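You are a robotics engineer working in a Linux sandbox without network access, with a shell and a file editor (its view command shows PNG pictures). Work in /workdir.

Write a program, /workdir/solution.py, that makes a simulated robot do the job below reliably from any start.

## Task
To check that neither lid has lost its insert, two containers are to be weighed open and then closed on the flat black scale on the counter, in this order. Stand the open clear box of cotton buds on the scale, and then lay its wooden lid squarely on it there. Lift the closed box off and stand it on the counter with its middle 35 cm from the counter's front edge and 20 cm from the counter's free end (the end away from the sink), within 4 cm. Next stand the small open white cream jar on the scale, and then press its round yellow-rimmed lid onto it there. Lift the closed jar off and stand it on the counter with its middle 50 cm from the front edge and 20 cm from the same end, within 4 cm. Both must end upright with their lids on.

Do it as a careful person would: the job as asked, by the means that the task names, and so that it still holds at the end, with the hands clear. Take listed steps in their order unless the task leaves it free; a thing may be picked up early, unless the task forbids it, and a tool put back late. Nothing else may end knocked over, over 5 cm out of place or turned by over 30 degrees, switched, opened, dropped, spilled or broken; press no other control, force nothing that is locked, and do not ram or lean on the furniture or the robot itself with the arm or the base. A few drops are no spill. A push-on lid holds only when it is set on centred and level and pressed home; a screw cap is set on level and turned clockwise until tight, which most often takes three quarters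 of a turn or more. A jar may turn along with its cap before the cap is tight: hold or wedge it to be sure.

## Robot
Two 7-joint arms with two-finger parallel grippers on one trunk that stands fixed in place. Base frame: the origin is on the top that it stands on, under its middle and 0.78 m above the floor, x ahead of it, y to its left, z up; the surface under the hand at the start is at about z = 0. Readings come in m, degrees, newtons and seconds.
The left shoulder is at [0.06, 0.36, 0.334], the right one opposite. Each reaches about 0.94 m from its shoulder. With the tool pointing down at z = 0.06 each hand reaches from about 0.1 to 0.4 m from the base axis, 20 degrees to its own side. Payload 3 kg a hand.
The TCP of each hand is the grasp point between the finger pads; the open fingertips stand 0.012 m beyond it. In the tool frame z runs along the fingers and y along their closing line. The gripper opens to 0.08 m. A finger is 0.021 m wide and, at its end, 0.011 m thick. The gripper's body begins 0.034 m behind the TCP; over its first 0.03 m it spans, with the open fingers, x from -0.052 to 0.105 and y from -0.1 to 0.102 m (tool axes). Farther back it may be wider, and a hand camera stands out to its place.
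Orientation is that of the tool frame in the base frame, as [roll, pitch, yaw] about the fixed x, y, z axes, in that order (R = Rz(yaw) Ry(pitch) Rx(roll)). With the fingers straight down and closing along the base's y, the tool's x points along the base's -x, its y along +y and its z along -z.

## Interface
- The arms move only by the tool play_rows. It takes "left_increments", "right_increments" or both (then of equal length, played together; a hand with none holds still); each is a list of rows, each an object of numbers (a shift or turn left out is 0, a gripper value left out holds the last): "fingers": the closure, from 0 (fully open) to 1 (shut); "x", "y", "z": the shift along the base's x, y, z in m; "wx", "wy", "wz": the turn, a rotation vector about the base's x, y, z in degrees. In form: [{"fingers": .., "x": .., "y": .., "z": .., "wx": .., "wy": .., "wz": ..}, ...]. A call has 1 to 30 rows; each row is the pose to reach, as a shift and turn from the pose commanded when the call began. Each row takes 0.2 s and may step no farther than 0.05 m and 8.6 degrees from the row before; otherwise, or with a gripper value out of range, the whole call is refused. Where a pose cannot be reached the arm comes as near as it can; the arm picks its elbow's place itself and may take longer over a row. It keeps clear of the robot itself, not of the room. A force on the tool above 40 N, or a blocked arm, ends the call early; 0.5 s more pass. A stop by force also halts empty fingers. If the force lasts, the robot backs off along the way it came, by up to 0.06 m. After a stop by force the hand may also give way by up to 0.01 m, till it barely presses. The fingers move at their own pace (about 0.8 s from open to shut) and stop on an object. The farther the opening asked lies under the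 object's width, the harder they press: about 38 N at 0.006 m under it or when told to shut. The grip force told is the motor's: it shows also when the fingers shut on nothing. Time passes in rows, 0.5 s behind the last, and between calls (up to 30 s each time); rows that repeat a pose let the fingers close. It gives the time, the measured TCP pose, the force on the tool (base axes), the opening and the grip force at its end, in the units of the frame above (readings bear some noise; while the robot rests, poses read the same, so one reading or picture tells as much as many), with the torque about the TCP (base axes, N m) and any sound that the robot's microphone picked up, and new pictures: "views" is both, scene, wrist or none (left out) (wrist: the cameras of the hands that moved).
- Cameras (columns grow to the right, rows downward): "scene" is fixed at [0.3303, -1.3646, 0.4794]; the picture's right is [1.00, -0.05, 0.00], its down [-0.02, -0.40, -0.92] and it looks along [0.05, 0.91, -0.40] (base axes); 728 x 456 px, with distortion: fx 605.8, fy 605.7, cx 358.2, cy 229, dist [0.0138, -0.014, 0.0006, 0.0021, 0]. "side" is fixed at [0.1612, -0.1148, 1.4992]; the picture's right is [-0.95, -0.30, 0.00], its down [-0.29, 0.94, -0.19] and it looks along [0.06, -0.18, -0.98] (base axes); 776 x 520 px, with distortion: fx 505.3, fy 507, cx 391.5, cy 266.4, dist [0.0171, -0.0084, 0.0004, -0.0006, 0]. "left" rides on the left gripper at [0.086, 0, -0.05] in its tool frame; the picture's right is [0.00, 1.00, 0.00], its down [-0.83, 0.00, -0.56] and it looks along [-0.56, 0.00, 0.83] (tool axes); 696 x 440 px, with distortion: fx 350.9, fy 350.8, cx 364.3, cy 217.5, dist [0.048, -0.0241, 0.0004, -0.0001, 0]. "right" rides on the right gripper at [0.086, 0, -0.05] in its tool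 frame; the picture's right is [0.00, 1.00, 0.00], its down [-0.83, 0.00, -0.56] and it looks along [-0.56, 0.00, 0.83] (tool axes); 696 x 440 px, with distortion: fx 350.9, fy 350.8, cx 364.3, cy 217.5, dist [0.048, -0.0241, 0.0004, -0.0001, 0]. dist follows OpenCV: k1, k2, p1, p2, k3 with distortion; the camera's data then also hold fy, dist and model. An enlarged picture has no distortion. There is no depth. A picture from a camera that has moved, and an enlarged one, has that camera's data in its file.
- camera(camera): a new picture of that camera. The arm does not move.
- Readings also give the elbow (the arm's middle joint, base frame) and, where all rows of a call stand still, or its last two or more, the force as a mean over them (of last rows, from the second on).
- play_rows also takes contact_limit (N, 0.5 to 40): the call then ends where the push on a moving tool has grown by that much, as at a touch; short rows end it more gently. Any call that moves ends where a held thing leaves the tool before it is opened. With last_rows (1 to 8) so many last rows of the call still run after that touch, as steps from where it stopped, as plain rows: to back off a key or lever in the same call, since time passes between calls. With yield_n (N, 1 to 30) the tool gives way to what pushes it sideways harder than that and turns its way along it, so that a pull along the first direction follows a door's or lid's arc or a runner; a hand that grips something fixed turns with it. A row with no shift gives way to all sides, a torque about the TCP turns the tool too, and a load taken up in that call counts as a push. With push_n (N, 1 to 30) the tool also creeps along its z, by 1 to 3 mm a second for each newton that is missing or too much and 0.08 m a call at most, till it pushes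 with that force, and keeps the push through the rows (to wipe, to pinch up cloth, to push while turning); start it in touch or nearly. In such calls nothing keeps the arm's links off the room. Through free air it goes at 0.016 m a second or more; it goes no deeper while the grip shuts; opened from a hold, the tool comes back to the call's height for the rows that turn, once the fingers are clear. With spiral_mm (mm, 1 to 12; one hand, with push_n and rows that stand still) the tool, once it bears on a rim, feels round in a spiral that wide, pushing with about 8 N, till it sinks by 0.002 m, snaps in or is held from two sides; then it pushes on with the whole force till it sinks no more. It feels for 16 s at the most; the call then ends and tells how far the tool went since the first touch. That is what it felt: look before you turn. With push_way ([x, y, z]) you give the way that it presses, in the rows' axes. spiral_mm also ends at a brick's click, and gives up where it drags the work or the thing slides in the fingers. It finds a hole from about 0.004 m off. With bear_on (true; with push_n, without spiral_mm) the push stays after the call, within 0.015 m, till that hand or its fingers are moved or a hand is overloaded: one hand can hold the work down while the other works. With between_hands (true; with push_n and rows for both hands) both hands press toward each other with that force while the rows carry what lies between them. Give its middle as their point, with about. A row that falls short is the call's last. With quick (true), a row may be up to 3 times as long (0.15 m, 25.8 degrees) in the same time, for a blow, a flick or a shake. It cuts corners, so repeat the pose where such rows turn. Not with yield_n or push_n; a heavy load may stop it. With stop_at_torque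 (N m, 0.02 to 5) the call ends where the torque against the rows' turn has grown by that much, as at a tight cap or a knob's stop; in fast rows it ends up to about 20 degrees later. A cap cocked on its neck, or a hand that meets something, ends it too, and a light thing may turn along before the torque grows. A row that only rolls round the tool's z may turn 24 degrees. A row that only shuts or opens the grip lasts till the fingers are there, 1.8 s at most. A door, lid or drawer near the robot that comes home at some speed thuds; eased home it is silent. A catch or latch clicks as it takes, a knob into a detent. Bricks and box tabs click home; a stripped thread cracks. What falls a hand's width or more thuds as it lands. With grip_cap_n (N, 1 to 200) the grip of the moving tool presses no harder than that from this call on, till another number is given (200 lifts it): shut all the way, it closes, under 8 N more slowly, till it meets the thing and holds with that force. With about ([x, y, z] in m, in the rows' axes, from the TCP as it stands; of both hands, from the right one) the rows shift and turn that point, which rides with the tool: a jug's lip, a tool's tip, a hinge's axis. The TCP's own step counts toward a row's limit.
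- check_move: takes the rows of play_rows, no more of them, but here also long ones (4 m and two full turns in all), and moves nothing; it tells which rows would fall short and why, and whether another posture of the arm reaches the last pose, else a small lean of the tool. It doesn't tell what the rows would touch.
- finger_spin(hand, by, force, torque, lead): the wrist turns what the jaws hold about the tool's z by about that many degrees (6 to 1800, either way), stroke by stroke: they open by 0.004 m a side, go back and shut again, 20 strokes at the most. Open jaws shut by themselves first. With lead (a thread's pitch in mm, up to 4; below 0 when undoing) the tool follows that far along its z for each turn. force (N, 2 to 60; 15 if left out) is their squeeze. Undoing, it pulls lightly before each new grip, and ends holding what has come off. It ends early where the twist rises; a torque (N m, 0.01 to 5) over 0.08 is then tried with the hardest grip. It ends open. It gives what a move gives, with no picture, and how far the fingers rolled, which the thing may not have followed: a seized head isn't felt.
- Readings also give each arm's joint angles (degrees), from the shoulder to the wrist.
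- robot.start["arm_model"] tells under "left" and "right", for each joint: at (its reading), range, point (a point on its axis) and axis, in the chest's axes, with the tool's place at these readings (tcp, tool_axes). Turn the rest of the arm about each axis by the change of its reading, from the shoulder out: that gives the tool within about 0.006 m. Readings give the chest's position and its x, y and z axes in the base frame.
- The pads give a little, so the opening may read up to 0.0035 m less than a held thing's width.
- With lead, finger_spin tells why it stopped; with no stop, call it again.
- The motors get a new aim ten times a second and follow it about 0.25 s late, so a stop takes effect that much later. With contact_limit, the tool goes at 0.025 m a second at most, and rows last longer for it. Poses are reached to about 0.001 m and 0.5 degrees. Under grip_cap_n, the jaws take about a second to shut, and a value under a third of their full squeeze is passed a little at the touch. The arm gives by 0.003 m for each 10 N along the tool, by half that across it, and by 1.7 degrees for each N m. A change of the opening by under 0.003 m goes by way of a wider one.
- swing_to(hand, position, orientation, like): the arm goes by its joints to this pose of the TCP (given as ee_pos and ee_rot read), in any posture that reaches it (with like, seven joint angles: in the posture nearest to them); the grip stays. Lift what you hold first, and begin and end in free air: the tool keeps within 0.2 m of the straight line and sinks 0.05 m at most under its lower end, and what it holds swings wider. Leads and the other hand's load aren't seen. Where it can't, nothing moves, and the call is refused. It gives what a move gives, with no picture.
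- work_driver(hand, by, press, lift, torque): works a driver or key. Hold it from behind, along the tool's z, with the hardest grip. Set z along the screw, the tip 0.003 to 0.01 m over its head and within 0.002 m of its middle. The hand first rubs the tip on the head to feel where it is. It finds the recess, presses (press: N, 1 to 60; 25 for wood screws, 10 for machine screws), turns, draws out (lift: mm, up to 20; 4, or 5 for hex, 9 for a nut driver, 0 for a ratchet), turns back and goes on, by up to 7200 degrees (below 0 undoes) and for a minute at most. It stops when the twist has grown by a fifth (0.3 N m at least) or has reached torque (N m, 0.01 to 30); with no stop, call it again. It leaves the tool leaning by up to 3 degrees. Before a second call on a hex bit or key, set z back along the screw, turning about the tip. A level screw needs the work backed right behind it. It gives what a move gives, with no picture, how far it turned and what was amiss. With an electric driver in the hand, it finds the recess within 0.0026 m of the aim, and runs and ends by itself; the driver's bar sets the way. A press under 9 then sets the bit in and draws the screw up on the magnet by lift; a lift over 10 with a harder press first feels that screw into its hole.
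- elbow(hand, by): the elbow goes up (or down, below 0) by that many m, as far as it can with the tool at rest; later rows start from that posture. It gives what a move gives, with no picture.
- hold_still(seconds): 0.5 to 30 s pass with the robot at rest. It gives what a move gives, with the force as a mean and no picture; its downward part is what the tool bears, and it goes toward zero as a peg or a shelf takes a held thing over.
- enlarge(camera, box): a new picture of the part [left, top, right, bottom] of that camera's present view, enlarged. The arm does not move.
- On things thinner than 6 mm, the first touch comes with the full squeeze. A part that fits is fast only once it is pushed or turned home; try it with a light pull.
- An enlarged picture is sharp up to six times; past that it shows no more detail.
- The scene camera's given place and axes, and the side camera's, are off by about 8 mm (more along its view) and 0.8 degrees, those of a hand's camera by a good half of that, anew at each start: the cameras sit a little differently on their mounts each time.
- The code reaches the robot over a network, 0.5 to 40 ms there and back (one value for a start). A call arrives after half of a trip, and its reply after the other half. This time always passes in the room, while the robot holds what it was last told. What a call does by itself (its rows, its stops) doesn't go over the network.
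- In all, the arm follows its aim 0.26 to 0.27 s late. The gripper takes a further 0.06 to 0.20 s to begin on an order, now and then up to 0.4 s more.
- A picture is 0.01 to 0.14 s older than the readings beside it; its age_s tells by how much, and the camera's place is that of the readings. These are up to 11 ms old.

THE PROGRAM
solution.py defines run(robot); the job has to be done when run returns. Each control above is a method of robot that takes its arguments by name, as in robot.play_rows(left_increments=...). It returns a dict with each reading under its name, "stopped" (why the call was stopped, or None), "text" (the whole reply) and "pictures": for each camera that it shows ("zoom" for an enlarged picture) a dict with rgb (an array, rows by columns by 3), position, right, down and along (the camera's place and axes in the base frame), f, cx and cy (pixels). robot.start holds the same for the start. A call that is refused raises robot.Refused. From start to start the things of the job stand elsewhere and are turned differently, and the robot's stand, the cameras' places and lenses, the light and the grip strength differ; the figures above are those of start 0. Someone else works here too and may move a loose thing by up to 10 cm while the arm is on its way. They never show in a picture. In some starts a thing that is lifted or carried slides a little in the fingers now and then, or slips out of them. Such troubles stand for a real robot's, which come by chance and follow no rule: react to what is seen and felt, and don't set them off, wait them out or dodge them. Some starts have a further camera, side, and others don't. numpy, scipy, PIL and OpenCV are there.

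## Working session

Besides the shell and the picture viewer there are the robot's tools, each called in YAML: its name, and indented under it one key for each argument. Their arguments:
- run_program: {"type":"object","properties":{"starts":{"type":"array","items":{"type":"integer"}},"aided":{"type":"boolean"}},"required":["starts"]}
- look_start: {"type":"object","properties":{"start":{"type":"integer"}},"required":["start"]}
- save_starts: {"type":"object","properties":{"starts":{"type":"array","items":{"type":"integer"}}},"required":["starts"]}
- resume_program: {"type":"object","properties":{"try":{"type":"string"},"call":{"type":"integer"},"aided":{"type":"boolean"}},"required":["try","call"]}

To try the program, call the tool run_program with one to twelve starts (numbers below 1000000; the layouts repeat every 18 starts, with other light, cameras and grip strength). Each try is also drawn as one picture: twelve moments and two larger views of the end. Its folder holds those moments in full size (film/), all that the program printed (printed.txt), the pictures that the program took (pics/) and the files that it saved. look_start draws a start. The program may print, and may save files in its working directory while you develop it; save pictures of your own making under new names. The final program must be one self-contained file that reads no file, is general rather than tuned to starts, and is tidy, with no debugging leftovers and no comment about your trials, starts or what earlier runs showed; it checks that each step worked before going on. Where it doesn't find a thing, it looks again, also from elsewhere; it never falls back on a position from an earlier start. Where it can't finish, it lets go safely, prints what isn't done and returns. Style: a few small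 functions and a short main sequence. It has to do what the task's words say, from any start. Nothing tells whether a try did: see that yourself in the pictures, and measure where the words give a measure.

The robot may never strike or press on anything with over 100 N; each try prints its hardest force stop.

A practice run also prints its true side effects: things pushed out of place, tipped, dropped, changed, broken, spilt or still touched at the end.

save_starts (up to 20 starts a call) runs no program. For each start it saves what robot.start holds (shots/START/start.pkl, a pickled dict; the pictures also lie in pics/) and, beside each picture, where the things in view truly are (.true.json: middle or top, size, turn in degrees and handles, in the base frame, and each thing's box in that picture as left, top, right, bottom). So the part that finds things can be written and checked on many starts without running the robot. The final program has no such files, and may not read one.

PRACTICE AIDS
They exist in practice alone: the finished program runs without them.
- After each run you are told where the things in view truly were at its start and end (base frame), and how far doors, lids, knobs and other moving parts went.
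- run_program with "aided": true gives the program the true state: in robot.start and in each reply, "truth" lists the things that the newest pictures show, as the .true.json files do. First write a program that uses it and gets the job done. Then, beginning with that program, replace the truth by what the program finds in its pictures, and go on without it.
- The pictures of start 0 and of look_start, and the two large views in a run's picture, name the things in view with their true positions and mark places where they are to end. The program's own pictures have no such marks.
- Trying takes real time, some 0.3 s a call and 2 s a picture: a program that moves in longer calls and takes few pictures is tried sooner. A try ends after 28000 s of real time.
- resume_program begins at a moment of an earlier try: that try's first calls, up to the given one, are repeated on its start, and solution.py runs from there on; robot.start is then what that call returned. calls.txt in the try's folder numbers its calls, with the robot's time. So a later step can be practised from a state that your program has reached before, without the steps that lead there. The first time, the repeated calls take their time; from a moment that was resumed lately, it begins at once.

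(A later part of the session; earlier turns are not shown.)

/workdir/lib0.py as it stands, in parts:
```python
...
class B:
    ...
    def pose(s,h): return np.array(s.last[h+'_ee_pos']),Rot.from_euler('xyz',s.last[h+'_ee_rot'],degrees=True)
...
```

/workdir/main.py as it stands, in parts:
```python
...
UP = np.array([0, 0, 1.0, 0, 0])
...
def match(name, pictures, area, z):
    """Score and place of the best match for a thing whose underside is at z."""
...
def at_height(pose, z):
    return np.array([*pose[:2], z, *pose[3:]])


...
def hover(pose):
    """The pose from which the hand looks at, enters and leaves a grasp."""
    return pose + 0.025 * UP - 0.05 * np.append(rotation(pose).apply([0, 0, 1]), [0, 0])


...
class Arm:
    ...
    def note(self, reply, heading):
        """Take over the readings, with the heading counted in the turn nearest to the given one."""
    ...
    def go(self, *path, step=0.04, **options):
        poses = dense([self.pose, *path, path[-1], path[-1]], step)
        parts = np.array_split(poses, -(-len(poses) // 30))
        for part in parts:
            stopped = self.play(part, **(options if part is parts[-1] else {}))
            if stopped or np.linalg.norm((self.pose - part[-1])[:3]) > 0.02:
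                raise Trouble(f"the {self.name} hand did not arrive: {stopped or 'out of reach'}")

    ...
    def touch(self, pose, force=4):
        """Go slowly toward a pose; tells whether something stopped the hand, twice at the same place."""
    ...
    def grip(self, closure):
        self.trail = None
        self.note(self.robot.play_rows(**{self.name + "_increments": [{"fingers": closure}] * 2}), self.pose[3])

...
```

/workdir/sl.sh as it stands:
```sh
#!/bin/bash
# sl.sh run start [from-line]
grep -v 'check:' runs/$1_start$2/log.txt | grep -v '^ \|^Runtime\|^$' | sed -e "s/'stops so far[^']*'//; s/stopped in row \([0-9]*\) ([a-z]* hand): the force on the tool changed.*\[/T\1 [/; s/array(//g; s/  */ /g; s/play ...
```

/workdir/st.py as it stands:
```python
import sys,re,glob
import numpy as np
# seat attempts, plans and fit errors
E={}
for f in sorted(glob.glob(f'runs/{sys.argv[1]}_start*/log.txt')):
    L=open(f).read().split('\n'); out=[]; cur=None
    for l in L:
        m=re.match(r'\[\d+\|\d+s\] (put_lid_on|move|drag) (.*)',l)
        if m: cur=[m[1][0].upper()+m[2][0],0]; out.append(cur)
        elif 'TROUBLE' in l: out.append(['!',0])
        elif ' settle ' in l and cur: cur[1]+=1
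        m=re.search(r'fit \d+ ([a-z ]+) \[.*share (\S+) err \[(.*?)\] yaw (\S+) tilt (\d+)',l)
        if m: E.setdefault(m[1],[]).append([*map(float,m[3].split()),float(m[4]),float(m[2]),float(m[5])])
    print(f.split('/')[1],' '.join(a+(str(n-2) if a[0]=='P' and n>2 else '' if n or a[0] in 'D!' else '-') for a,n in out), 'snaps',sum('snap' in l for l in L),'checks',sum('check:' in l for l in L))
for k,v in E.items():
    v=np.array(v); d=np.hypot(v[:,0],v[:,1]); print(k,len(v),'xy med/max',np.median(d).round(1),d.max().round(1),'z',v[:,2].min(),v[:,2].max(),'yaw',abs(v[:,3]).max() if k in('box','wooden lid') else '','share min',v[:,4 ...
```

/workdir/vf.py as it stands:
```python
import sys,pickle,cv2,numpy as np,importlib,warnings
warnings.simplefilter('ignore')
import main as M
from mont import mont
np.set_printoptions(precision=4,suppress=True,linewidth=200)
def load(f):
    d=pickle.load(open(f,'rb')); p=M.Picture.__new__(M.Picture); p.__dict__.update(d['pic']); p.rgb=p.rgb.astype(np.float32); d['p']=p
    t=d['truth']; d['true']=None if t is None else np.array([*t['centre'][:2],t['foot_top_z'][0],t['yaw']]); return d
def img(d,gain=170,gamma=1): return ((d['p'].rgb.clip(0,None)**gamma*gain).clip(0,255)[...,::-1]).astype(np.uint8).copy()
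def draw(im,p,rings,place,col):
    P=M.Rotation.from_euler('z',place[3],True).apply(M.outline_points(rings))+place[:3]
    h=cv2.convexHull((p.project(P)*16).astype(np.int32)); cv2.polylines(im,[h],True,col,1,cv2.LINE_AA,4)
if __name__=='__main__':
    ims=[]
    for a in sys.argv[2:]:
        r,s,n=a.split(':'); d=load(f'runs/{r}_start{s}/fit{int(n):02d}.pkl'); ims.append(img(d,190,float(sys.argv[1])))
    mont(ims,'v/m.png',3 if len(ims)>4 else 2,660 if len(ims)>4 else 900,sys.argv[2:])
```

```bash
cd /workdir; python st.py 035; W=170 ./sl.sh 035 161 | grep -v 'settle\|detect' | head -150
```

```text
035_start150 Mb Pb1 Mw Mj Pj1 My snaps 1 checks 0
035_start151 Mb Pb- Dw Pb ! Pb1 Mw Mj Pj1 My snaps 1 checks 4
035_start155 Mb Pb1 Mw Mj ! Mj Pj1 My snaps 1 checks 434
035_start156 Mb Pb1 Mw Mj Pj1 My snaps 1 checks 32
035_start157 Mb Pb1 Mw Mj Pj1 My snaps 1 checks 717
035_start158 Mb Pb ! Pb1 Mw Mj Pj1 My snaps 1 checks 37
035_start161 Mb Pb ! Pb- Dw Pb ! Pb1 Mw- Mw ! Pb1 Mw Mj Pj1 My snaps 1 checks 150
035_start162 Mb Pb- Dw Pb1 Mw Mj ! Mj Pj1 My snaps 1 checks 0
035_start163 Mb Pb1 Mw Mj Pj1 My snaps 1 checks 65
035_start165 Mb Pb1 Mw Mj Pj1 My snaps 1 checks 0
035_start179 Mb ! Mb Pb1 Mw Mj Pj1 My snaps 1 checks 153
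035_start183 Mb Pb1 Mw Mj Pj1 My snaps 1 checks 0
[30|54s] survey [-0.069 -0.547] wall 0.705 {'sca': [0.271, -0.088, 0.0, 0.0], 'woo': [0.607, -0.006, 0.0, 30.0], 'box': [0.473, 0.11, 0.0, 0.0], 'yel': [0.509, -0.158, 0.
[30|54s] stand_on_scale box
[30|54s] move box
[32|54s] plan 2 left 0 [0.4725 0.11 0.022 0. 0. ] via [0. 0.] lift 0.042 [0. 0.] end [ 0.271 -0.088 0.046 -30. 0. ]
[33|82s] fit 1 box [ 0.4746 0.1113 0. -0.1 ] share 0.83 
[33|82s] fit 2 box [ 0.4746 0.1113 0. -0.1 ] share 0.84 
[33|82s] fit 3 box [ 0.4746 0.1113 0. -0.1 ] share 0.84 
[40|92s] pr left [0.4756, 0.1112, 0.0222] F [-0.5, 0.7, 0.0] gap 0.08 
[45|97s] grip left 1 0.0694 24.2 [ 0.4744 0.1113 0.0219 -0.1 -0. ]
[47|103s] pr left [0.2714, -0.0887, 0.0459] F [0.4, 0.1, 0.4] gap 0.0694 T11 
[48|104s] pr left [0.2712, -0.0883, 0.0458] F [-0.1, 0.4, 1.1] gap 0.0694 T3 
[50|107s] fit 4 box [ 0.2714 -0.0874 0.024 -30.2 ] share 0.67 
[50|107s] fit 5 box [ 0.2714 -0.0874 0.024 -30.2 ] share 0.67 
[50|107s] fit 6 box [ 0.2714 -0.0874 0.024 -30.2 ] share 0.67 
[53|114s] put_lid_on box
[55|114s] plan 6 left 0 [ 0.607 -0.006 0.016 30. 0. ] via [0. 0.] lift 0.042 [0. 0.] end [ 0.2714 -0.0874 0.0857 -30.2 0. ]
[56|119s] fit 7 box [ 0.2718 -0.0863 0.024 -30.2 ] share 0.65 
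[56|119s] fit 8 box [ 0.2718 -0.0863 0.024 -30.3 ] share 0.64 
[56|119s] fit 9 box [ 0.2718 -0.0863 0.024 -30.2 ] share 0.65 
[57|125s] fit 10 wooden lid [ 0.6089 -0.0067 -0.0003 32. ] share 1.00 
[57|125s] fit 11 wooden lid [ 0.6087 -0.0067 -0.0002 32. ] share 1.00 
[57|125s] fit 12 wooden lid [ 0.6087 -0.0068 0. 32. ] share 1.00 
[61|133s] pr left [0.6087, -0.0067, 0.0164] F [-0.6, 1.2, 0.0] gap 0.0801 
[62|135s] grip left 1 0.071 24.1 [ 0.6086 -0.0067 0.0164 31.8 0.2 ]
[63|138s] pr left [0.3189, -0.076, 0.1001] F [-0.2, -0.1, -0.7] gap 0.021 stopped in row 16 (left hand): the held thing left the tool; the comma 
[63|138s] TROUBLE the left hand lost what it held
[90|187s] survey [-0.068 -0.546] wall 0.705 {'sca': [0.272, -0.088, 0.0, 0.0], 'woo': [0.34, -0.056, 0.024, -30.0], 'box': [0.268, -0.092, 0.024, -36.0], 'yel': [0.508, -
[93|219s] grip left 1 0.0 19.1 [ 0.3038 -0.12 0.1537 -104.7 -0. ]
[94|225s] pr left [0.301, -0.1221, 0.0804] F [-0.2, -0.3, -0.1] gap 0.0 
[95|230s] pr left [0.3331, -0.0665, 0.0803] F [0.0, -0.2, 0.5] gap 0.0 
[100|239s] nudged ('wooden lid', 'box')
[122|279s] survey [-0.067 -0.546] wall 0.705 {'sca': [0.273, -0.088, 0.0, 0.0], 'woo': [0.341, -0.05, 0.024, -36.0], 'box': [0.268, -0.093, 0.024, -36.0], 'yel': [0.509, 
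[122|279s] put_lid_on box
[122|279s] plan 10 None
[122|279s] drag wooden lid
[124|308s] fit 13 wooden lid [ 0.3408 -0.052 0.0239 -33. ] share 1.00 
[124|308s] fit 14 wooden lid [ 0.341 -0.0518 0.0242 -33. ] share 1.00 
[124|308s] fit 15 wooden lid [ 0.3408 -0.0519 0.024 -33. ] share 1.00 
[125|310s] grip left 1 0.0 12.2 [ 0.3451 -0.0456 0.124 -135.2 -0. ]
[127|316s] pr left [0.3429, -0.0471, 0.047] F [0.5, -0.3, 0.9] gap 0.0 T18 
[128|317s] pr left [0.3435, -0.047, 0.0469] F [-0.4, -0.5, 0.5] gap 0.0 T2 
[129|319s] pr left [0.3738, 0.0045, 0.047] F [-0.4, -1.7, 5.1] gap 0.0 
[132|323s] fit 16 wooden lid [ 0.3702 -0.0022 0.0241 -33. ] share 1.00 
[132|323s] fit 17 wooden lid [ 0.3702 -0.0022 0.024 -33. ] share 1.00 
[132|323s] fit 18 wooden lid [ 0.3702 -0.0023 0.024 -33. ] share 1.00 
[135|331s] put_lid_on box
[137|331s] plan 14 left 0 [ 0.3702 -0.0023 0.04 -33. 0. ] via [0. 0.] lift 0.020 [0.1 0. ] end [ 0.2675 -0.093 0.0857 -36. 0. ]
[138|337s] fit 19 box [ 0.269 -0.0904 0.024 -32.8 ] share 0.78 
[138|337s] fit 20 box [ 0.2691 -0.0905 0.024 -32.6 ] share 0.79 
[138|337s] fit 21 box [ 0.2691 -0.0904 0.024 -32.6 ] share 0.76 
[139|341s] fit 22 wooden lid [ 0.37 -0.0023 0.0241 -32.8 ] share 0.99 
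[139|341s] fit 23 wooden lid [ 0.37 -0.0023 0.024 -33. ] share 1.00 
[139|341s] fit 24 wooden lid [ 0.37 -0.0024 0.024 -33. ] share 1.00 
[142|348s] pr left [0.3711, -0.0016, 0.041] F [0.1, 0.7, 0.3] gap 0.0799 
[147|352s] grip left 1 0.0708 23.7 [ 0.3699 -0.0028 0.0404 -32.6998 0.1 ]
[148|354s] pr left [0.4139, -0.0276, 0.0647] F [-1.3, -0.9, -0.1] gap 0.0 stopped in row 9 (left hand): the held thing left the tool; the comman 
[148|354s] TROUBLE the left hand lost what it held
[173|400s] survey [-0.066 -0.549] wall 0.705 {'sca': [0.274, -0.088, 0.0, 0.0], 'woo': [0.444, 0.004, 0.0, -18.0], 'box': [0.267, -0.092, 0.024, -36.0], 'yel': [0.508, -0
[176|426s] grip right 1 0.0 19.3 [ 0.3682 0.0053 0.1134 90.0007 -0.4 ]
[177|431s] pr right [0.3693, 0.0014, 0.0398] F [-0.1, -1.1, 0.3] gap 0.0 
[178|438s] pr right [0.4496, 0.0025, 0.0386] F [-0.7, 0.4, 0.7] gap 0.0 
[183|447s] nudged ('wooden lid', 'scale')
[203|484s] survey [-0.068 -0.549] wall 0.705 {'sca': [0.272, -0.088, 0.0, 0.0], 'woo': [0.468, 0.004, 0.0, -12.0], 'box': [0.268, -0.092, 0.024, -36.0], 'yel': [0.508, -0
[203|484s] put_lid_on box
[205|484s] plan 20 left 0 [ 0.468 0.004 0.016 -12. 0. ] via [0. 0.] lift 0.042 [0. 0.] end [ 0.268 -0.0915 0.0857 -36. 0. ]
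[206|512s] fit 25 box [ 0.269 -0.0904 0.024 -32.7 ] share 0.72 
[206|512s] fit 26 box [ 0.269 -0.0903 0.024 -32.7 ] share 0.71 
[206|512s] fit 27 box [ 0.2689 -0.0904 0.024 -32.8 ] share 0.62 
[207|518s] fit 28 wooden lid [ 0.472 0.0034 -0.0011 -11. ] share 0.86 
[207|518s] fit 29 wooden lid [ 0.4718 0.0034 -0.001 -11. ] share 0.86 
[207|518s] fit 30 wooden lid [ 0.4713 0.0035 0. -11.2 ] share 0.63 
[210|525s] pr left [0.4714, 0.0039, 0.0165] F [-0.5, -0.4, 0.5] gap 0.08 
[215|530s] grip left 1 0.0711 24.2 [ 0.4714 0.0026 0.0163 -11.1 -0. ]
[216|533s] fit 31 wooden lid [ 0.2668 -0.088 0.08 -36.3002] share 0.49 
[219|537s] pr left [0.2709, -0.0886, 0.0901] F [0.3, -0.1, 0.1] gap 0.0711 T5 
[220|538s] pr left [0.2707, -0.0878, 0.0899] F [0.1, 0.1, 0.4] gap 0.071 T3 
[222|543s] pr left [0.274, -0.0904, 0.0828] F [0.0, -0.9, 2.2] gap 0.071 
[223|544s] pr left [0.2734, -0.0902, 0.0783] F [-0.4, -0.8, 1.0] gap 0.0711 T5 
[224|546s] pr left [0.2744, -0.09, 0.0784] F [0.9, -0.6, 0.7] gap 0.0711 T2 
[225|546s] pr left [0.2738, -0.0902, 0.0782] F [0.6, -0.4, 1.8] gap 0.0711 T2 
[227|549s] fit 32 wooden lid [ 0.2735 -0.0891 0.0632 -30.8 ] share 0.99 
[227|549s] fit 33 wooden lid [ 0.2734 -0.0892 0.0633 -30.8 ] share 0.98 
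[227|549s] fit 34 wooden lid [ 0.274 -0.0898 0.0597 -31. ] share 0.44 
[230|556s] move wooden lid
[232|556s] plan 24 right 0.0405 [ 0.3087 -0.1107 0.0425 -31. -50. ] via [0. 0.] lift 0.020 [0. 0.] end [ 0.3023 -0.3841 0.0185 -60. -50. ]
[233|560s] fit 35 wooden lid [ 0.2748 -0.0913 0.0608 -31. ] share 0.38 
[233|560s] fit 36 wooden lid [ 0.2748 -0.0913 0.0609 -31. ] share 0.38 
[233|560s] TILTED wooden lid
[236|567s] move wooden lid
[238|567s] plan 27 right 0 [ 0.2748 -0.0913 0.0769 149. 0. ] via [0. 0.] lift 0.020 [0. 0.] end [ 0.432 -0.349 0.016 15. 0. ]
[240|574s] fit 37 wooden lid [ 0.2726 -0.0905 0.0612 -30.4 ] share 0.61 
[240|574s] fit 38 wooden lid [ 0.2726 -0.0905 0.0613 -30.8 ] share 0.66 
[240|574s] TILTED wooden lid
[245|583s] pr right [0.2716, -0.0918, 0.0773] F [0.0, 0.6, 0.6] gap 0.08 
[247|585s] grip right 1 0.0711 23.5 [ 0.2728 -0.0902 0.0775 149.5007 0.1 ]
[249|596s] pr right [0.4323, -0.3497, 0.0169] F [0.4, 0.2, 0.6] gap 0.0711 T20 
[250|597s] pr right [0.4325, -0.3496, 0.0166] F [0.2, 0.9, 0.2] gap 0.0711 T2 
[252|600s] fit 39 wooden lid [ 0.4312 -0.3496 -0.0005 14.6 ] share 1.00 
[252|600s] fit 40 wooden lid [ 0.4312 -0.3496 -0.0004 14.6 ] share 1.00 
[252|600s] fit 41 wooden lid [ 0.4311 -0.3497 0. 14.6 ] share 1.00 
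[255|606s] TROUBLE the box or its lid is not found
[277|646s] survey [-0.067 -0.546] wall 0.705 {'sca': [0.273, -0.088, 0.0, 0.0], 'woo': [0.431, -0.348, 0.0, 12.0], 'box': [0.269, -0.09, 0.024, -36.0], 'yel': [0.509, -0.
[277|646s] put_lid_on box
[279|646s] plan 31 right 0 [ 0.431 -0.348 0.016 12. 0. ] via [0. 0.] lift 0.042 [0. 0.] end [ 0.269 -0.09 0.0857 144. 0. ]
[281|670s] fit 42 box [ 0.2699 -0.0887 0.024 -32. ] share 0.66 
[281|670s] fit 43 box [ 0.27 -0.0887 0.024 -32.1 ] share 0.70 
[281|670s] fit 44 box [ 0.2699 -0.0887 0.024 -32.2 ] share 0.66 
[283|678s] fit 45 wooden lid [ 0.431 -0.3498 -0.0005 14.6 ] share 1.00 
[283|678s] fit 46 wooden lid [ 0.4309 -0.3497 -0.0002 14.6 ] share 1.00 
[283|678s] fit 47 wooden lid [ 0.4308 -0.3498 0. 14.6 ] share 1.00 
[290|688s] pr right [0.431, -0.349, 0.0168] F [0.5, 0.7, -0.2] gap 0.08 
[295|693s] grip right 1 0.0711 23.7 [ 0.4311 -0.3499 0.0168 14.6 -0. ]
[296|699s] fit 48 wooden lid [ 0.2676 -0.0892 0.083 143.9 ] share 0.74 
[296|699s] fit 49 wooden lid [ 0.2677 -0.0892 0.0831 143.9 ] share 0.74 
[299|703s] pr right [0.2732, -0.089, 0.0804] F [-0.4, 0.7, -0.5] gap 0.0711 
[301|707s] pr right [0.2683, -0.0871, 0.0767] F [-0.6, 0.4, 1.1] gap 0.0711 
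[302|708s] pr right [0.2685, -0.087, 0.0766] F [0.5, -0.1, 1.0] gap 0.0711 T2 
[304|711s] fit 50 wooden lid [ 0.2678 -0.0875 0.0608 -30. ] share 1.00 
[304|711s] fit 51 wooden lid [ 0.2676 -0.0873 0.0605 -30. ] share 1.00 
[304|711s] fit 52 wooden lid [ 0.2672 -0.0872 0.0597 -30. ] share 1.00 
[308|720s] move wooden lid
[310|720s] plan 35 right 0.0405 [ 0.3023 -0.1075 0.0425 -30. -50. ] via [0. 0.] lift 0.020 [0. 0.] end [ 0.3033 -0.3811 0.0185 -60. -50. ]
[311|725s] fit 53 wooden lid [ 0.2689 -0.0878 0.06 -30.4 ] share 1.00 
[311|725s] fit 54 wooden lid [ 0.2689 -0.0878 0.0599 -30.4 ] share 1.00 
[311|725s] fit 55 wooden lid [ 0.2688 -0.0877 0.0597 -30.4 ] share 1.00 
[315|733s] pr right [0.3025, -0.1092, 0.0425] F [-0.5, 0.2, -0.1] gap 0.0797 
[320|738s] grip right 1 0.0694 24.0 [ 0.3037 -0.1081 0.0423 -30.5069 -50.1007]
[322|744s] pr right [0.3022, -0.3813, 0.0386] F [0.3, 0.3, 0.9] gap 0.0695 T9 
[323|745s] pr right [0.3022, -0.3813, 0.0385] F [1.0, 0.3, 1.7] gap 0.0693 T2 
[325|748s] fit 56 wooden lid [ 0.2792 -0.3358 0.0374 -59.9 ] share 0.89 
[325|748s] fit 57 wooden lid [ 0.2792 -0.3357 0.0373 -59.9 ] share 0.89 
[325|748s] fit 58 wooden lid [ 0.2788 -0.3351 0.0357 -59.9 ] share 0.79 
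[328|754s] stand_on_scale jar
[328|754s] move jar
[478|754s] plan 187 left 0 [ 0.017 0.174 0.036 -75. -35. ] via [0. 0.] lift 0.042 [0.2 0. ] end [ 0.273 -0.088 0.06 -75. -35. ]
[479|773s] fit 59 cream [0.0173 0.1736 0. 0. ] share 1.00 
[479|773s] fit 60 cream [0.0173 0.1736 0. 0. ] share 1.00 
[479|773s] fit 61 cream [0.0173 0.1733 0. 0. ] share 0.61 
[479|773s] fit 62 cream [0.0173 0.1736 0. 0. ] share 1.00 
[479|773s] fit 63 cream [0.0173 0.1736 0. 0. ] share 1.00 
[479|773s] fit 64 cream [0.0173 0.1736 0. 0. ] share 1.00 
[479|773s] fit 65 cream [0.0173 0.1736 0. 0. ] share 1.00 
[479|773s] fit 66 cream [0.0173 0.1736 0. 0. ] share 1.00 
[479|773s] fit 67 cream [0.0163 0.1702 0. 0. ] share 0.33 
[479|773s] fit 68 cream [0.0173 0.1736 0. 0. ] share 1.00 
[479|773s] fit 69 cream [0.0173 0.1735 0. 0. ] share 1.00 
[479|773s] fit 70 cream [0.0173 0.1735 0. 0. ] share 1.00 
[479|773s] fit 71 cream [0.0173 0.1735 0. 0. ] share 1.00 
[479|773s] fit 72 cream [0.0173 0.1735 0. 0. ] share 1.00 
[479|773s] fit 73 cream [0.0173 0.1736 0. 0. ] share 1.00 
```

```bash
cd /workdir && for s in 162 155 158 179 151; do echo == $s; grep -v 'check:' runs/035_start$s/log.txt | grep -B7 TROUBLE | grep -v 'fit\|detect\|settle' | cut -c1-220; done
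```

```text
== 162
[120|236s]    play_rows right [0.1376, -0.1347, 0.0365] F [-0.3, -0.3, -0.1] gap 0.0798  []
[125|241s]   grip right 1 0.0628 33.7 [  0.1378  -0.1362   0.0355  30.2    -44.8   ]
[126|243s]    play_rows right [0.1637, -0.216, 0.0767] F [-0.2, -0.7, -0.3] gap 0.0 stopped in row 8 (right hand): the held thing left the tool; the comma []
[126|243s] TROUBLE the right hand lost what it held
== 155
[541|273s]    play_rows left [0.0222, 0.1352, 0.0433] F [-0.4, 0.9, -0.8] gap 0.08  []
[546|278s]   grip left 1 0.0 25.4 [  0.0222   0.1351   0.0432 -90.0026 -20.0003]
[547|280s]   grip left 0 0.0798 0.0 [  0.0222   0.1351   0.0431 -90.0026 -20.0003]
[547|280s] TROUBLE the jar is not in the fingers
== 158
[59|128s]    play_rows left [0.6069, -0.0407, 0.0161] F [0.8, 0.2, -0.5] gap 0.0801  []
[61|130s]   grip left 1 0.0712 25.1 [ 0.6055 -0.0426  0.0161 26.8    -0.    ]
[62|132s]    play_rows left [0.5405, -0.0512, 0.0599] F [0.4, 0.1, -0.1] gap 0.0 stopped in row 7 (left hand): the held thing left the tool; the comman []
[62|132s] TROUBLE the left hand lost what it held
== 179
[37|88s]    play_rows left [0.4763, 0.1106, 0.0224] F [-0.8, -0.2, -0.1] gap 0.0798  []
[42|92s]   grip left 1 0.0698 21.6 [0.4748 0.1115 0.0222 0.1995 0.1   ]
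[43|94s]    play_rows left [0.4477, 0.0616, 0.0643] F [-0.9, -1.3, 0.2] gap 0.0001 stopped in row 7 (left hand): the held thing left the tool; the comman []
[43|94s] TROUBLE the left hand lost what it held
== 151
[69|153s]    play_rows left [0.5658, 0.1325, 0.0148] F [-0.1, 0.0, 0.2] gap 0.0802  []
[71|156s]   grip left 1 0.0708 41.3 [  0.5657   0.1333   0.0156 -50.8016  -0.3   ]
[72|159s]    play_rows left [0.4009, 0.0609, 0.101] F [-0.5, 0.2, -0.1] gap 0.0003 stopped in row 13 (left hand): the held thing left the tool; the comma []
[72|159s] TROUBLE the left hand lost what it held
```

```bash
cd /workdir && cat vd.py | head -30; python vd.py 1 035:161:53 035:161:56 035:161:50 035:179:1; ls runs/035_start161/pics | tail -75 | tr '\n' ' '; grep -n '' runs/035_start161/calls.txt | sed -n 318,328p | cut -c1-200
```

```text
from vf import *
ims=[]
for a in sys.argv[2:]:
    r,s,n=a.split(':'); d=load(f'runs/{r}_start{s}/fit{int(n):02d}.pkl'); im=img(d,190,float(sys.argv[1]))
    draw(im,d['p'],M.OUTLINES[d['outline']],d['out'][0],(0,0,255))
    if d['true'] is not None: draw(im,d['p'],M.OUTLINES[d['outline']],d['true'],(0,255,0))
    ims.append(im[20:400,140:590])
mont(ims,'v/m.png',3 if len(ims)>4 else 2,660 if len(ims)>4 else 800,sys.argv[2:])
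315_right.png 316_right.json 316_right.png 317_right.json 317_right.png 318_right.json 318_right.png 324_right.json 324_right.png 326_right.json 326_right.png 339_right.json 339_right.png 348_right.json 348_right.png 355_right.json 355_right.png 370_right.json 370_right.png 524_left.json 524_left.png 542_left.json 542_left.png 550_left.json 550_left.png 551_left.json 551_left.png 565_left.json 565_left.png 576_left.json 576_left.png 582_right.json 582_right.png 596_right.json 596_right.png 600_left.json 600_left.png 601_left.json 601_left.png 602_left.json 602_left.png 603_left.json 603_left.png 604_left.json 604_left.png 605_left.json 605_left.png 606_left.json 606_left.png 607_left.json 607_left.png 608_left.json 608_left.png 610_left.json 610_left.png 612_right.json 612_right.png 613_right.json 613_right.png 614_right.json 614_right.png 615_right.json 615_right.png 616_right.json 616_right.png 617_right.json 617_right.png 618_right.json 618_right.png 619_right.json 619_right.png 620_right.json 620_right.png 621_right.json 621_right.png 318:318 735.6 s play_rows
319:319 736.3 s play_rows
320:320 738.0 s play_rows
321:321 741.7 s play_rows
322:322 744.3 s play_rows
323:323 745.3 s play_rows
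324:324 746.4 s play_rows
325:325 747.8 s play_rows
326:326 748.7 s check_move
327:327 753.4 s play_rows
328:328 754.2 s swing_to
```

View /workdir/v/m.png

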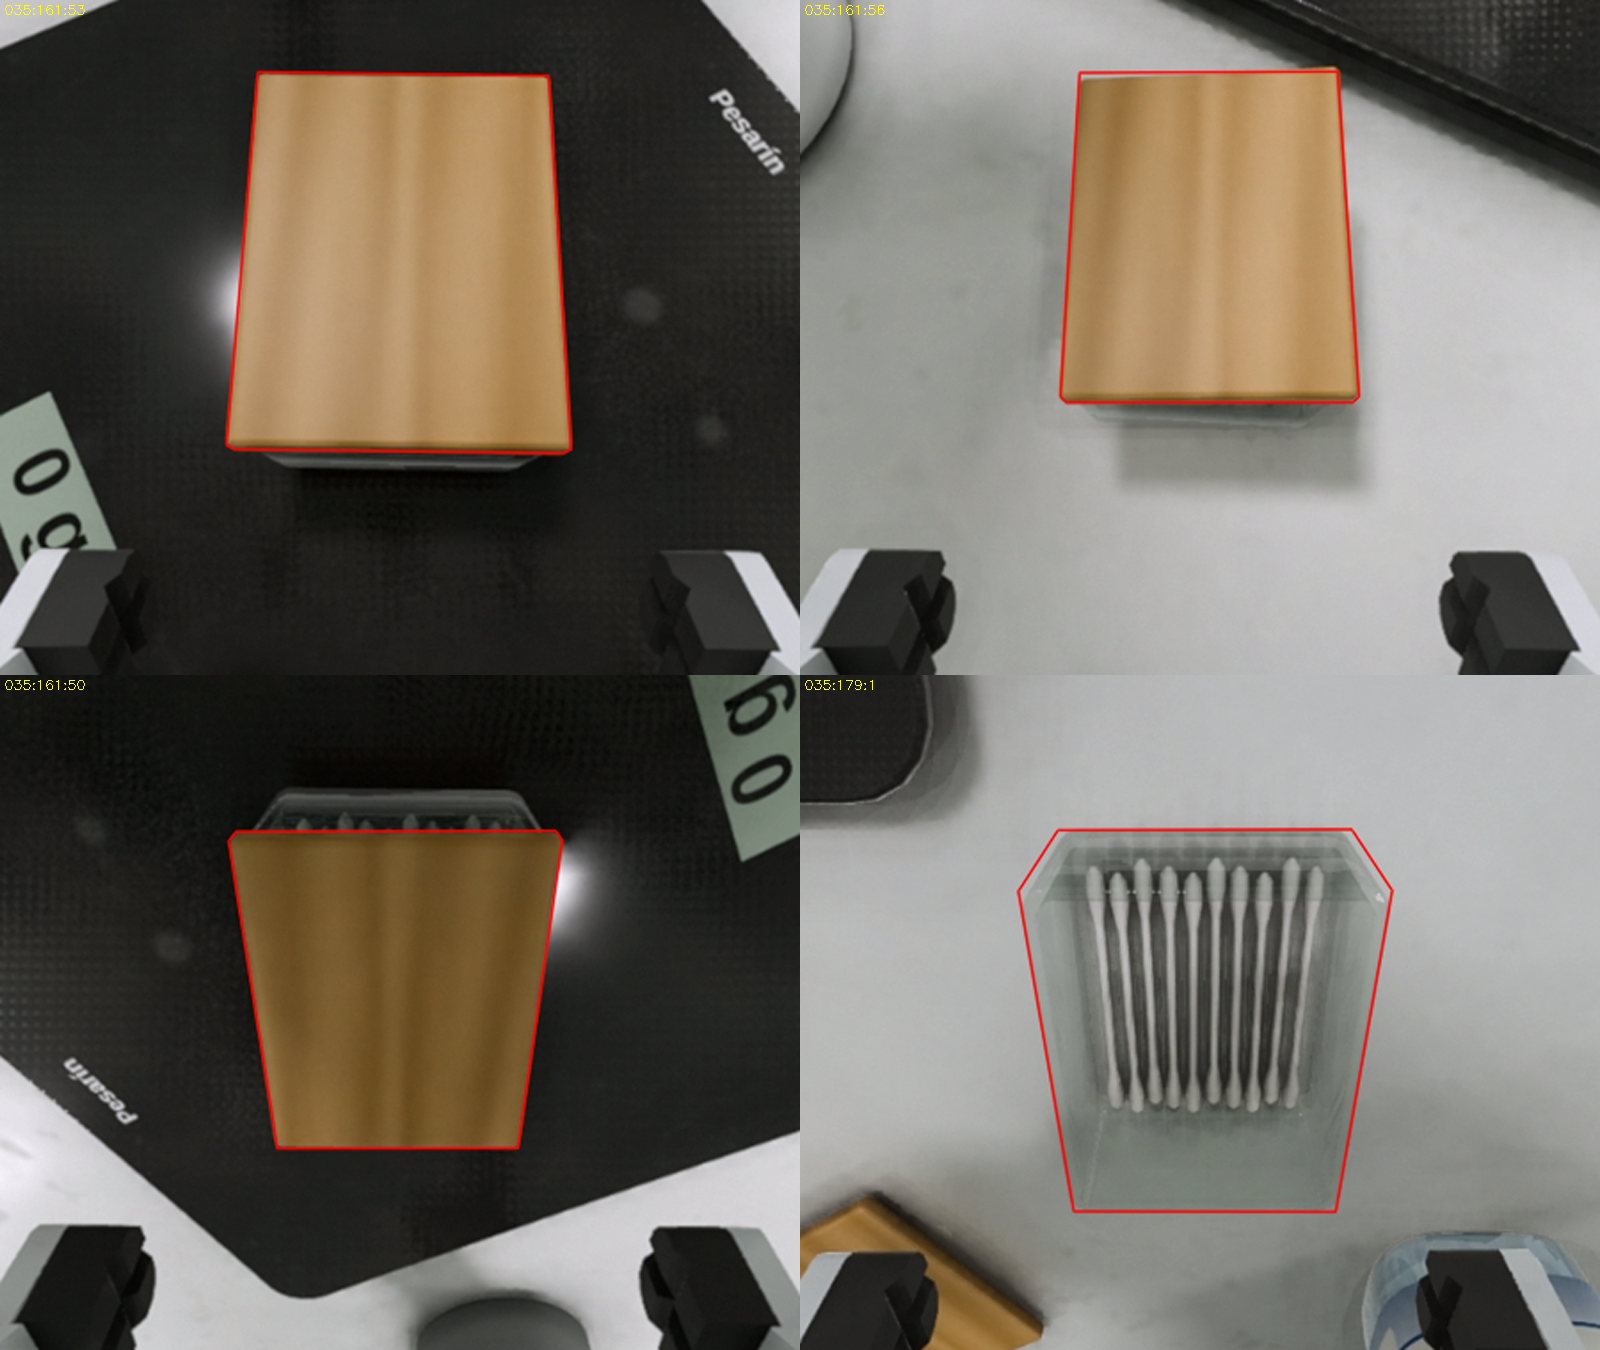

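```bash
cd /workdir && cat > t31.py <<'E'
import glob,re,numpy as np
R=[]
for f in sorted(glob.glob('runs/0*/log.txt')):
    if int(f[5:8])<14: continue
    L=[l for l in open(f) if 'check:' not in l]
    for i,l in enumerate(L):
        m=re.match(r'\[(\d+)\|.*fit (\d+) wooden lid \[(.*?)\] share (\S+)',l)
        if not m: continue
        p=re.match(r'\[(\d+)\|.*fit (\d+) wooden lid \[(.*?)\] share (\S+)',L[i-1]); q=re.match(r'\[(\d+)\|.*fit',L[i-2])
        if p and not q:
            z=float(m[3].split()[2]); lev=min((0,0.024,0.0357,0.0597,0.085),key=lambda a:abs(a-z))
            if lev in (0.0357,0.0597): R.append((lev,round((z-lev)*1e3,1),float(m[4]),f[5:-8],m[2]))
for lev in (0.0357,0.0597):
    r=[x for x in R if x[0]==lev]; z=np.array([x[1] for x in r]); print(lev,len(r),np.percentile(z,[0,5,25,50,75,95,100]))
    for x in r:
        if abs(x[1])>1.0 or x[2]<0.98: print('  ',x[1:])
E
python t31.py; grep -h -A1 'pr \|play_rows' runs/0{17,18,27,35}*/log.txt | grep -c . ; for f in runs/0{15,16,17,18,27,35}*/log.txt; do python - $f <<'E'
import sys,re
f=sys.argv[1]; L=[l for l in open(f) if 'check:' not in l]; end=None; mode=None
for i,l in enumerate(L):
    m=re.match(r'\[\d+\|\d+s\] (put_lid_on|move|drag) (.*)',l)
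    if m: mode=m[1],m[2]
    m=re.search(r'plan .* end \[(.*?)\]',l)
    if m: end=float(m[1].split()[2])
    m=re.search(r'grip \w+ 0 \S+ \S+ \[(.*?)\]',l)
    if m and mode and mode[0]=='move' and end:
        z=float(m[1].split()[2])
        if abs(z-end)>0.003: print(f[5:-8],l[:12],mode[1],round(z-end,4))
        end=None
E
done
```

```text
0.0357 62 [-4.7   -1.19  -0.5   -0.2    0.275  1.095  1.7  ]
   (0.0, 0.57, '014_start40', '17')
   (0.7, 0.82, '015_start33', '14')
   (1.7, 0.82, '015_start33', '18')
   (-4.7, 0.68, '015_start41', '73')
   (-4.4, 0.56, '015_start41', '77')
   (-2.4, 1.0, '027_start131', '22')
   (1.1, 1.0, '027_start135', '28')
   (-1.2, 1.0, '032_start147', '31')
   (1.6, 0.89, '035_start161', '57')
   (1.2, 1.0, '035_start165', '22')
0.0597 210 [-11.5  -3.4  -2.    0.    0.6   1.2   3.6]
   (0.0, 0.66, '014_start40', '13')
   (0.0, 0.54, '014_start40', '15')
   (0.0, 0.95, '014_start54', '13')
   (0.8, 0.96, '015_start28', '36')
   (1.2, 1.0, '015_start33', '31')
   (-11.5, 0.44, '015_start41', '69')
   (1.2, 1.0, '016_start61', '28')
   (-3.2, 1.0, '017_start100', '25')
   (-2.2, 1.0, '017_start100', '27')
   (-3.3, 1.0, '017_start100', '30')
   (-2.1, 1.0, '017_start100', '32')
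   (-3.2, 1.0, '017_start100', '35')
   (-1.8, 1.0, '017_start100', '37')
   (-3.4, 1.0, '017_start100', '40')
   (-2.2, 1.0, '017_start100', '42')
   (-3.2, 1.0, '017_start100', '45')
   (-2.2, 1.0, '017_start100', '47')
   (-3.4, 1.0, '017_start100', '50')
   (-1.5, 1.0, '017_start100', '52')
   (-3.2, 1.0, '017_start100', '55')
   (-2.0, 1.0, '017_start100', '57')
   (-3.5, 1.0, '017_start100', '60')
   (-1.7, 1.0, '017_start100', '62')
   (-3.3, 1.0, '017_start100', '65')
   (-1.9, 1.0, '017_start100', '67')
   (-3.0, 1.0, '017_start100', '70')
   (-1.9, 1.0, '017_start100', '72')
   (-3.4, 1.0, '017_start100', '75')
   (-2.0, 1.0, '017_start100', '77')
   (-3.4, 1.0, '017_start100', '80')
   (-1.9, 1.0, '017_start100', '82')
   (-3.2, 1.0, '017_start100', '85')
   (-2.3, 1.0, '017_start100', '87')
   (-3.2, 1.0, '017_start100', '90')
   (-1.8, 1.0, '017_start100', '92')
   (-3.2, 1.0, '017_start100', '95')
   (-1.8, 1.0, '017_start100', '97')
   (-3.4, 1.0, '017_start100', '100')
   (-2.0, 1.0, '017_start100', '102')
   (-3.2, 1.0, '017_start100', '105')
   (-1.7, 1.0, '017_start100', '107')
   (-3.4, 1.0, '017_start100', '110')
   (-1.7, 1.0, '017_start100', '112')
   (-3.4, 1.0, '017_start100', '115')
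   (-1.8, 1.0, '017_start100', '117')
   (-3.3, 1.0, '017_start100', '120')
   (-1.7, 1.0, '017_start100', '122')
   (-3.2, 1.0, '017_start100', '125')
   (-2.0, 1.0, '017_start100', '127')
   (-3.2, 1.0, '017_start100', '130')
   (-1.9, 1.0, '017_start100', '132')
   (-3.1, 1.0, '017_start100', '135')
   (-1.9, 1.0, '017_start100', '137')
   (-3.2, 1.0, '017_start100', '140')
   (-2.0, 1.0, '017_start100', '142')
   (-3.5, 1.0, '017_start100', '145')
   (-2.0, 1.0, '017_start100', '147')
   (-3.2, 1.0, '017_start100', '150')
   (-2.0, 1.0, '017_start100', '152')
   (-3.2, 1.0, '017_start100', '155')
   (-1.8, 1.0, '017_start100', '157')
   (-3.3, 1.0, '017_start100', '160')
   (-1.9, 1.0, '017_start100', '162')
   (-3.6, 1.0, '017_start100', '165')
   (-2.0, 1.0, '017_start100', '167')
   (-3.2, 1.0, '017_start100', '170')
   (-1.9, 1.0, '017_start100', '172')
   (-3.4, 1.0, '017_start100', '175')
   (-1.8, 1.0, '017_start100', '177')
   (-3.4, 1.0, '017_start100', '180')
   (-2.1, 1.0, '017_start100', '182')
   (-3.5, 1.0, '017_start100', '185')
   (-1.9, 1.0, '017_start100', '187')
   (-3.2, 1.0, '017_start100', '190')
   (-1.9, 1.0, '017_start100', '192')
   (-3.3, 1.0, '017_start100', '195')
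   (-1.8, 1.0, '017_start100', '197')
   (-3.4, 1.0, '017_start100', '200')
   (-1.8, 1.0, '017_start100', '202')
   (-3.2, 1.0, '017_start100', '205')
   (-2.2, 1.0, '017_start100', '207')
   (-3.2, 1.0, '017_start100', '210')
   (-1.8, 1.0, '017_start100', '212')
   (-3.4, 1.0, '017_start100', '215')
   (-2.0, 1.0, '017_start100', '217')
   (-3.4, 1.0, '017_start100', '220')
   (0.4, 0.96, '017_start91', '16')
   (0.5, 0.96, '017_start91', '19')
   (0.0, 0.95, '017_start97', '22')
   (1.2, 1.0, '018_start108', '21')
   (0.8, 0.95, '018_start111', '16')
   (1.4, 1.0, '018_start111', '19')
   (1.2, 1.0, '018_start114', '16')
   (1.2, 1.0, '018_start114', '19')
   (1.5, 1.0, '018_start117', '24')
   (1.2, 1.0, '018_start118', '25')
   (2.0, 0.64, '018_start122', '16')
   (1.8, 0.62, '018_start122', '18')
   (1.2, 1.0, '018_start122', '34')
   (-1.8, 1.0, '027_start131', '19')
   (-0.6, 0.76, '027_start134', '21')
   (1.6, 0.61, '027_start134', '23')
   (1.8, 1.0, '027_start135', '25')
   (1.4, 1.0, '032_start137', '19')
   (1.1, 1.0, '035_start150', '16')
   (3.6, 0.98, '035_start161', '33')
   (1.2, 0.38, '035_start161', '36')
   (1.6, 0.66, '035_start161', '38')
2552
015_start28 [48|112s]    box 0.0064
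015_start28 [256|561s]   wooden lid 0.044
015_start43 [42|102s]    box 0.0176
015_start56 [46|108s]    box 0.0185
015_start57 [126|297s]   jar 0.0653
016_start46 [90|186s]    wooden lid 0.1291
016_start51 [48|104s]    box 0.0048
016_start61 [44|96s]   g box 0.0184
016_start61 [178|397s]   wooden lid 0.0434
016_start74 [41|97s]   g box 0.0182
016_start74 [117|292s]   box 0.0044
016_start74 [195|440s]   jar 0.0163
017_start101 [46|106s]    box 0.003
017_start99 [44|103s]    box 0.004
018_start110 [44|110s]    box 0.0034
018_start111 [102|211s]   jar 0.1655
018_start116 [46|111s]    box 0.0214
018_start117 [148|285s]   jar -0.0235
018_start117 [192|389s]   jar -0.0244
027_start126 [40|89s]   g box 0.0042
027_start126 [96|203s]    wooden lid 0.0198
027_start128 [130|263s]   jar -0.0248
027_start129 [36|82s]   g box 0.0047
027_start129 [118|240s]   jar 0.0964
027_start131 [98|195s]    wooden lid 0.02
027_start134 [411|777s]   jar 0.0039
027_start135 [103|217s]   wooden lid 0.0031
035_start151 [179|402s]   wooden lid 0.0089
035_start155 [547|280s]   jar -0.0239
035_start158 [44|98s]   g box 0.0043
035_start161 [324|746s]   wooden lid 0.02
035_start162 [128|246s]   jar 0.0748
035_start165 [75|156s]    wooden lid 0.0184
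035_start179 [45|97s]   g box 0.0927
```

```bash
cd /workdir && for a in "035 165" "027 126" "027 131" "035 151"; do W=150 ./sl.sh $a | grep -A14 'plan.* 0.0405' | grep -v 'detect\|settle' | tail -9; grep -h 'grip right 0' runs/${a/ /_start}/log.txt | head -0; echo; done; sed -n 70,76p runs/035_start165/calls.txt; cat > res.py <<'E'

def run(robot):
    warnings.simplefilter("ignore")
    import sys
    np.set_printoptions(precision=4, suppress=True)
    a = Arm.__new__(Arm); a.robot, a.name, a.side, a.snapped, a.trail = robot, "right", -1, False, None
    a.note(robot.start, 0)
    def show(t):
        print(t, a.pose, a.gap, a.reply["right_contact_force"], a.reply["right_ft_torque"])
        r = robot.camera(camera="right"); cv2.imwrite(f"m_{t}.png", r["pictures"]["right"]["rgb"][..., ::-1])
        p = r["pictures"]["right"]
        s = robot.camera(camera="scene")["pictures"]["scene"]
        v = (a.pose[:3] - s["position"]) @ np.array([s["right"], s["down"], s["along"]]).T
        u, w = v[:2] / v[2] * s["f"] + [s["cx"], s["cy"]]
        z = robot.enlarge(camera="scene", box=[int(max(u - 75, 0)), int(max(w - 50, 0)), int(min(u + 75, 727)), int(min(w + 50, 455))])["pictures"]["zoom"]
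        cv2.imwrite(f"s_{t}.png", z["rgb"][..., ::-1])
    end = at_height(a.pose, 0.0185)
    show("a")
    a.touch(end - 0.008 * UP); show("b")
    a.touch(end - 0.008 * UP, 12); show("c")
    a.grip(0); a.go(hover(a.pose)); show("d")
E
cat main.py res.py > solution.py
```

```text
[65|137s] fit 19 wooden lid [ 0.271 -0.6866 0.0605 45.4 ] share 1.00 
[65|137s] fit 20 wooden lid [ 0.2713 -0.6864 0.0597 45.4 ] share 1.00 
[69|145s] pr right [0.2423, -0.7159, 0.0419] F [0.1, 0.4, -0.4] gap 0.0797 
[71|147s] grip right 1 0.069 43.5 [ 0.2429 -0.7151 0.0427 -135. -49.9 ]
[73|154s] pr right [0.2416, -0.9719, 0.0376] F [-0.5, 0.3, -1.1] gap 0.0696 T10 
[74|155s] pr right [0.2413, -0.972, 0.0368] F [0.3, -0.4, -0.9] gap 0.0696 T3 
[76|158s] fit 21 wooden lid [ 0.2792 -0.9488 0.0369 35.2 ] share 1.00 
[76|158s] fit 22 wooden lid [ 0.2792 -0.9488 0.0369 35.2 ] share 1.00 
[76|158s] fit 23 wooden lid [ 0.2796 -0.9487 0.0357 35. ] share 1.00 

[84|182s] fit 25 wooden lid [ 0.2727 -0.5924 0.0606 60.6 ] share 1.00 
[84|182s] fit 26 wooden lid [ 0.2729 -0.5922 0.0597 60.6 ] share 1.00 
[90|192s] pr right [0.2529, -0.6275, 0.0436] F [0.0, -0.1, 0.5] gap 0.0799 
[92|194s] grip right 1 0.0698 19.9 [ 0.2531 -0.6278 0.0424 -119.276 -49.5 ]
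[94|201s] pr right [0.2536, -0.8818, 0.0384] F [-1.2, -0.2, 0.5] gap 0.0695 T9 
[95|202s] pr right [0.2536, -0.8818, 0.0384] F [-0.9, 0.1, 1.3] gap 0.0695 T2 
[97|204s] fit 27 wooden lid [ 0.2872 -0.8444 0.0358 46.4 ] share 1.00 
[97|204s] fit 28 wooden lid [ 0.2872 -0.8445 0.0359 46.4 ] share 1.00 
[97|204s] fit 29 wooden lid [ 0.2873 -0.8444 0.0357 46.4 ] share 1.00 

[85|173s] fit 19 wooden lid [ 0.2724 -0.0397 0.0579 -15.6 ] share 1.00 
[85|173s] fit 20 wooden lid [ 0.2732 -0.0397 0.0597 -15.6 ] share 0.79 
[91|183s] pr right [0.312, -0.0507, 0.0416] F [-0.3, 0.3, -0.1] gap 0.0801 
[94|187s] grip right 1 0.0697 40.2 [ 0.3122 -0.0506 0.0426 -15.483 -50.0011]
[96|193s] pr right [0.3244, -0.3058, 0.0388] F [0.4, 0.2, -0.3] gap 0.0688 T9 
[97|194s] pr right [0.3245, -0.306, 0.0385] F [-0.5, 0.3, 1.5] gap 0.0688 T2 
[99|197s] fit 21 wooden lid [ 0.2792 -0.291 0.0333 -15.6 ] share 1.00 
[99|197s] fit 22 wooden lid [ 0.2792 -0.291 0.0333 -15.6 ] share 1.00 
[99|197s] fit 23 wooden lid [ 0.2799 -0.2913 0.0357 -15.6 ] share 0.84 

[163|377s] fit 31 wooden lid [ 0.2717 0.009 0.06 -15.2 ] share 1.00 
[163|377s] fit 32 wooden lid [ 0.2716 0.009 0.0597 -15. ] share 1.00 
[170|388s] pr right [0.31, -0.0017, 0.042] F [-0.7, 0.6, -0.6] gap 0.0799 
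[175|392s] grip right 1 0.0692 40.7 [ 0.3101 -0.0018 0.0426 -15.0764 -49.8 ]
[177|400s] pr right [0.3223, -0.2684, 0.0274] F [0.6, -0.4, 2.0] gap 0.0691 T14 
[178|401s] pr right [0.3221, -0.2689, 0.0273] F [0.2, 0.4, 1.4] gap 0.0691 T2 
[180|403s] fit 33 wooden lid [ 0.2891 -0.2499 0.0354 -30.7 ] share 1.00 
[180|403s] fit 34 wooden lid [ 0.2891 -0.2499 0.0353 -30.7 ] share 1.00 
[180|403s] fit 35 wooden lid [ 0.2892 -0.25 0.0357 -30.7 ] share 1.00 

70 145.6 s play_rows
71 147.3 s play_rows
72 151.0 s play_rows
73 153.9 s play_rows
74 155.0 s play_rows
75 156.1 s play_rows
76 157.5 s play_rows
```

resume_program:
  try: "035_start161"
  call: 321

```text
start 161: the program ran to its end; ended at 785 s after 17 calls; force stops 0; side effects: cotton bud box is still touched; picture: runs/036_start161/film.png
truly, at the start (base frame, m): cotton bud box middle [0.475, 0.11, 0.02], turned 0.0 degrees; bathroom scale pan top [0.27, -0.072, 0.024], turned 0.0 degrees; cotton bud box lid middle [0.609, -0.008, 0.006], turned -148.0 degrees; bathroom counter top [0.32, 0.285, 0.0], turned 0.0 degrees; body butter jar middle [0.018, 0.173, 0.025], turned -144.0 degrees; lid middle [0.61, 0.21, 0.202], turned -90.0 degrees; conditioner bottle flip lid middle [0.61, -0.26, 0.2], turned to -0.0 degrees (shut 0.0, open 150.0); conditioner bottle middle [0.61, -0.26, 0.097], turned -90.0 degrees; mouthwash bottle middle [0.61, 0.21, 0.107], turned -90.0 degrees; lid middle [0.51, -0.16, 0.005], turned 0.0 degrees; toothpaste tube middle [0.63, 0.35, 0.083], turned -90.0 degrees; tumbler middle [0.5, 0.3, 0.046], turned -90.0 degrees; cotton bud middle [0.475, 0.136, 0.006], turned 0.0 degrees; cotton bud middle [0.477, 0.124, 0.006], turned 0.0 degrees; cotton bud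 middle [0.473, 0.13, 0.006], turned 0.0 degrees; cotton bud middle [0.475, 0.119, 0.006], turned 0.0 degrees
truly, at the end (base frame, m): cotton bud box middle [0.324, 0.381, 0.478], turned -1.0 degrees; bathroom scale pan top [0.27, -0.072, 0.024], turned 0.0 degrees; cotton bud box lid middle [0.364, -0.016, 0.03], turned 156.0 degrees; bathroom counter top [0.32, 0.285, 0.0], turned 0.0 degrees; body butter jar middle [0.018, 0.173, 0.025], turned -144.0 degrees; cotton bud middle [0.321, 0.383, 0.465], turned -1.0 degrees; cotton bud middle [0.32, 0.377, 0.465], turned -1.0 degrees; cotton bud middle [0.32, 0.372, 0.465], turned -1.0 degrees; cotton bud middle [0.32, 0.366, 0.465], turned -1.0 degrees; cotton bud middle [0.321, 0.401, 0.464], turned -1.0 degrees; cotton bud middle [0.32, 0.36, 0.465], turned -1.0 degrees; cotton bud middle [0.321, 0.407, 0.464], turned -1.0 degrees; succulent middle [0.635, -0.46, 0.053], turned -90.0 degrees; lid middle [0.51, -0.16, 0.005], turned 0.0 degrees; conditioner bottle middle [0.61, -0.26, 0.097], turned -90.0 degrees; soap pump middle [0.414, 0.42, 0.165], slid to -0.0 (shut 0.0, open 0.016)
truly, parts that move: conditioner bottle flip lid turns from 0 (shut) to 150 (open) degrees: -0 at the start, -0 to -0 on the way, -0 at the end; soap pump slides from 0 (shut) to 16 (open) mm: -0 at the start, -0 to -0 on the way, -0 at the end; tilting mirror glass turns from 0 (shut) to 40 (open) degrees: 0 at the start, 0 to 0 on the way, 0 at the end
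a [  0.305   -0.3815   0.0623 -59.7236 -49.8   ] 0.0 [-0.2, -0.1, 0.2] [0.0, 0.02, 0.0]
b [  0.3031  -0.3822   0.0159 -59.7236 -49.8   ] 0.0 [0.4, -0.7, -0.2] [0.01, -0.02, 0.04]
c [  0.3032  -0.3821   0.0159 -59.7236 -49.8   ] 0.0 [0.2, -0.3, 1.2] [0.01, 0.01, -0.01]
d [  0.3214  -0.4148   0.0729 -59.7236 -49.8   ] 0.0799 [0.3, -0.2, -0.5] [0.05, -0.02, 0.04]
```

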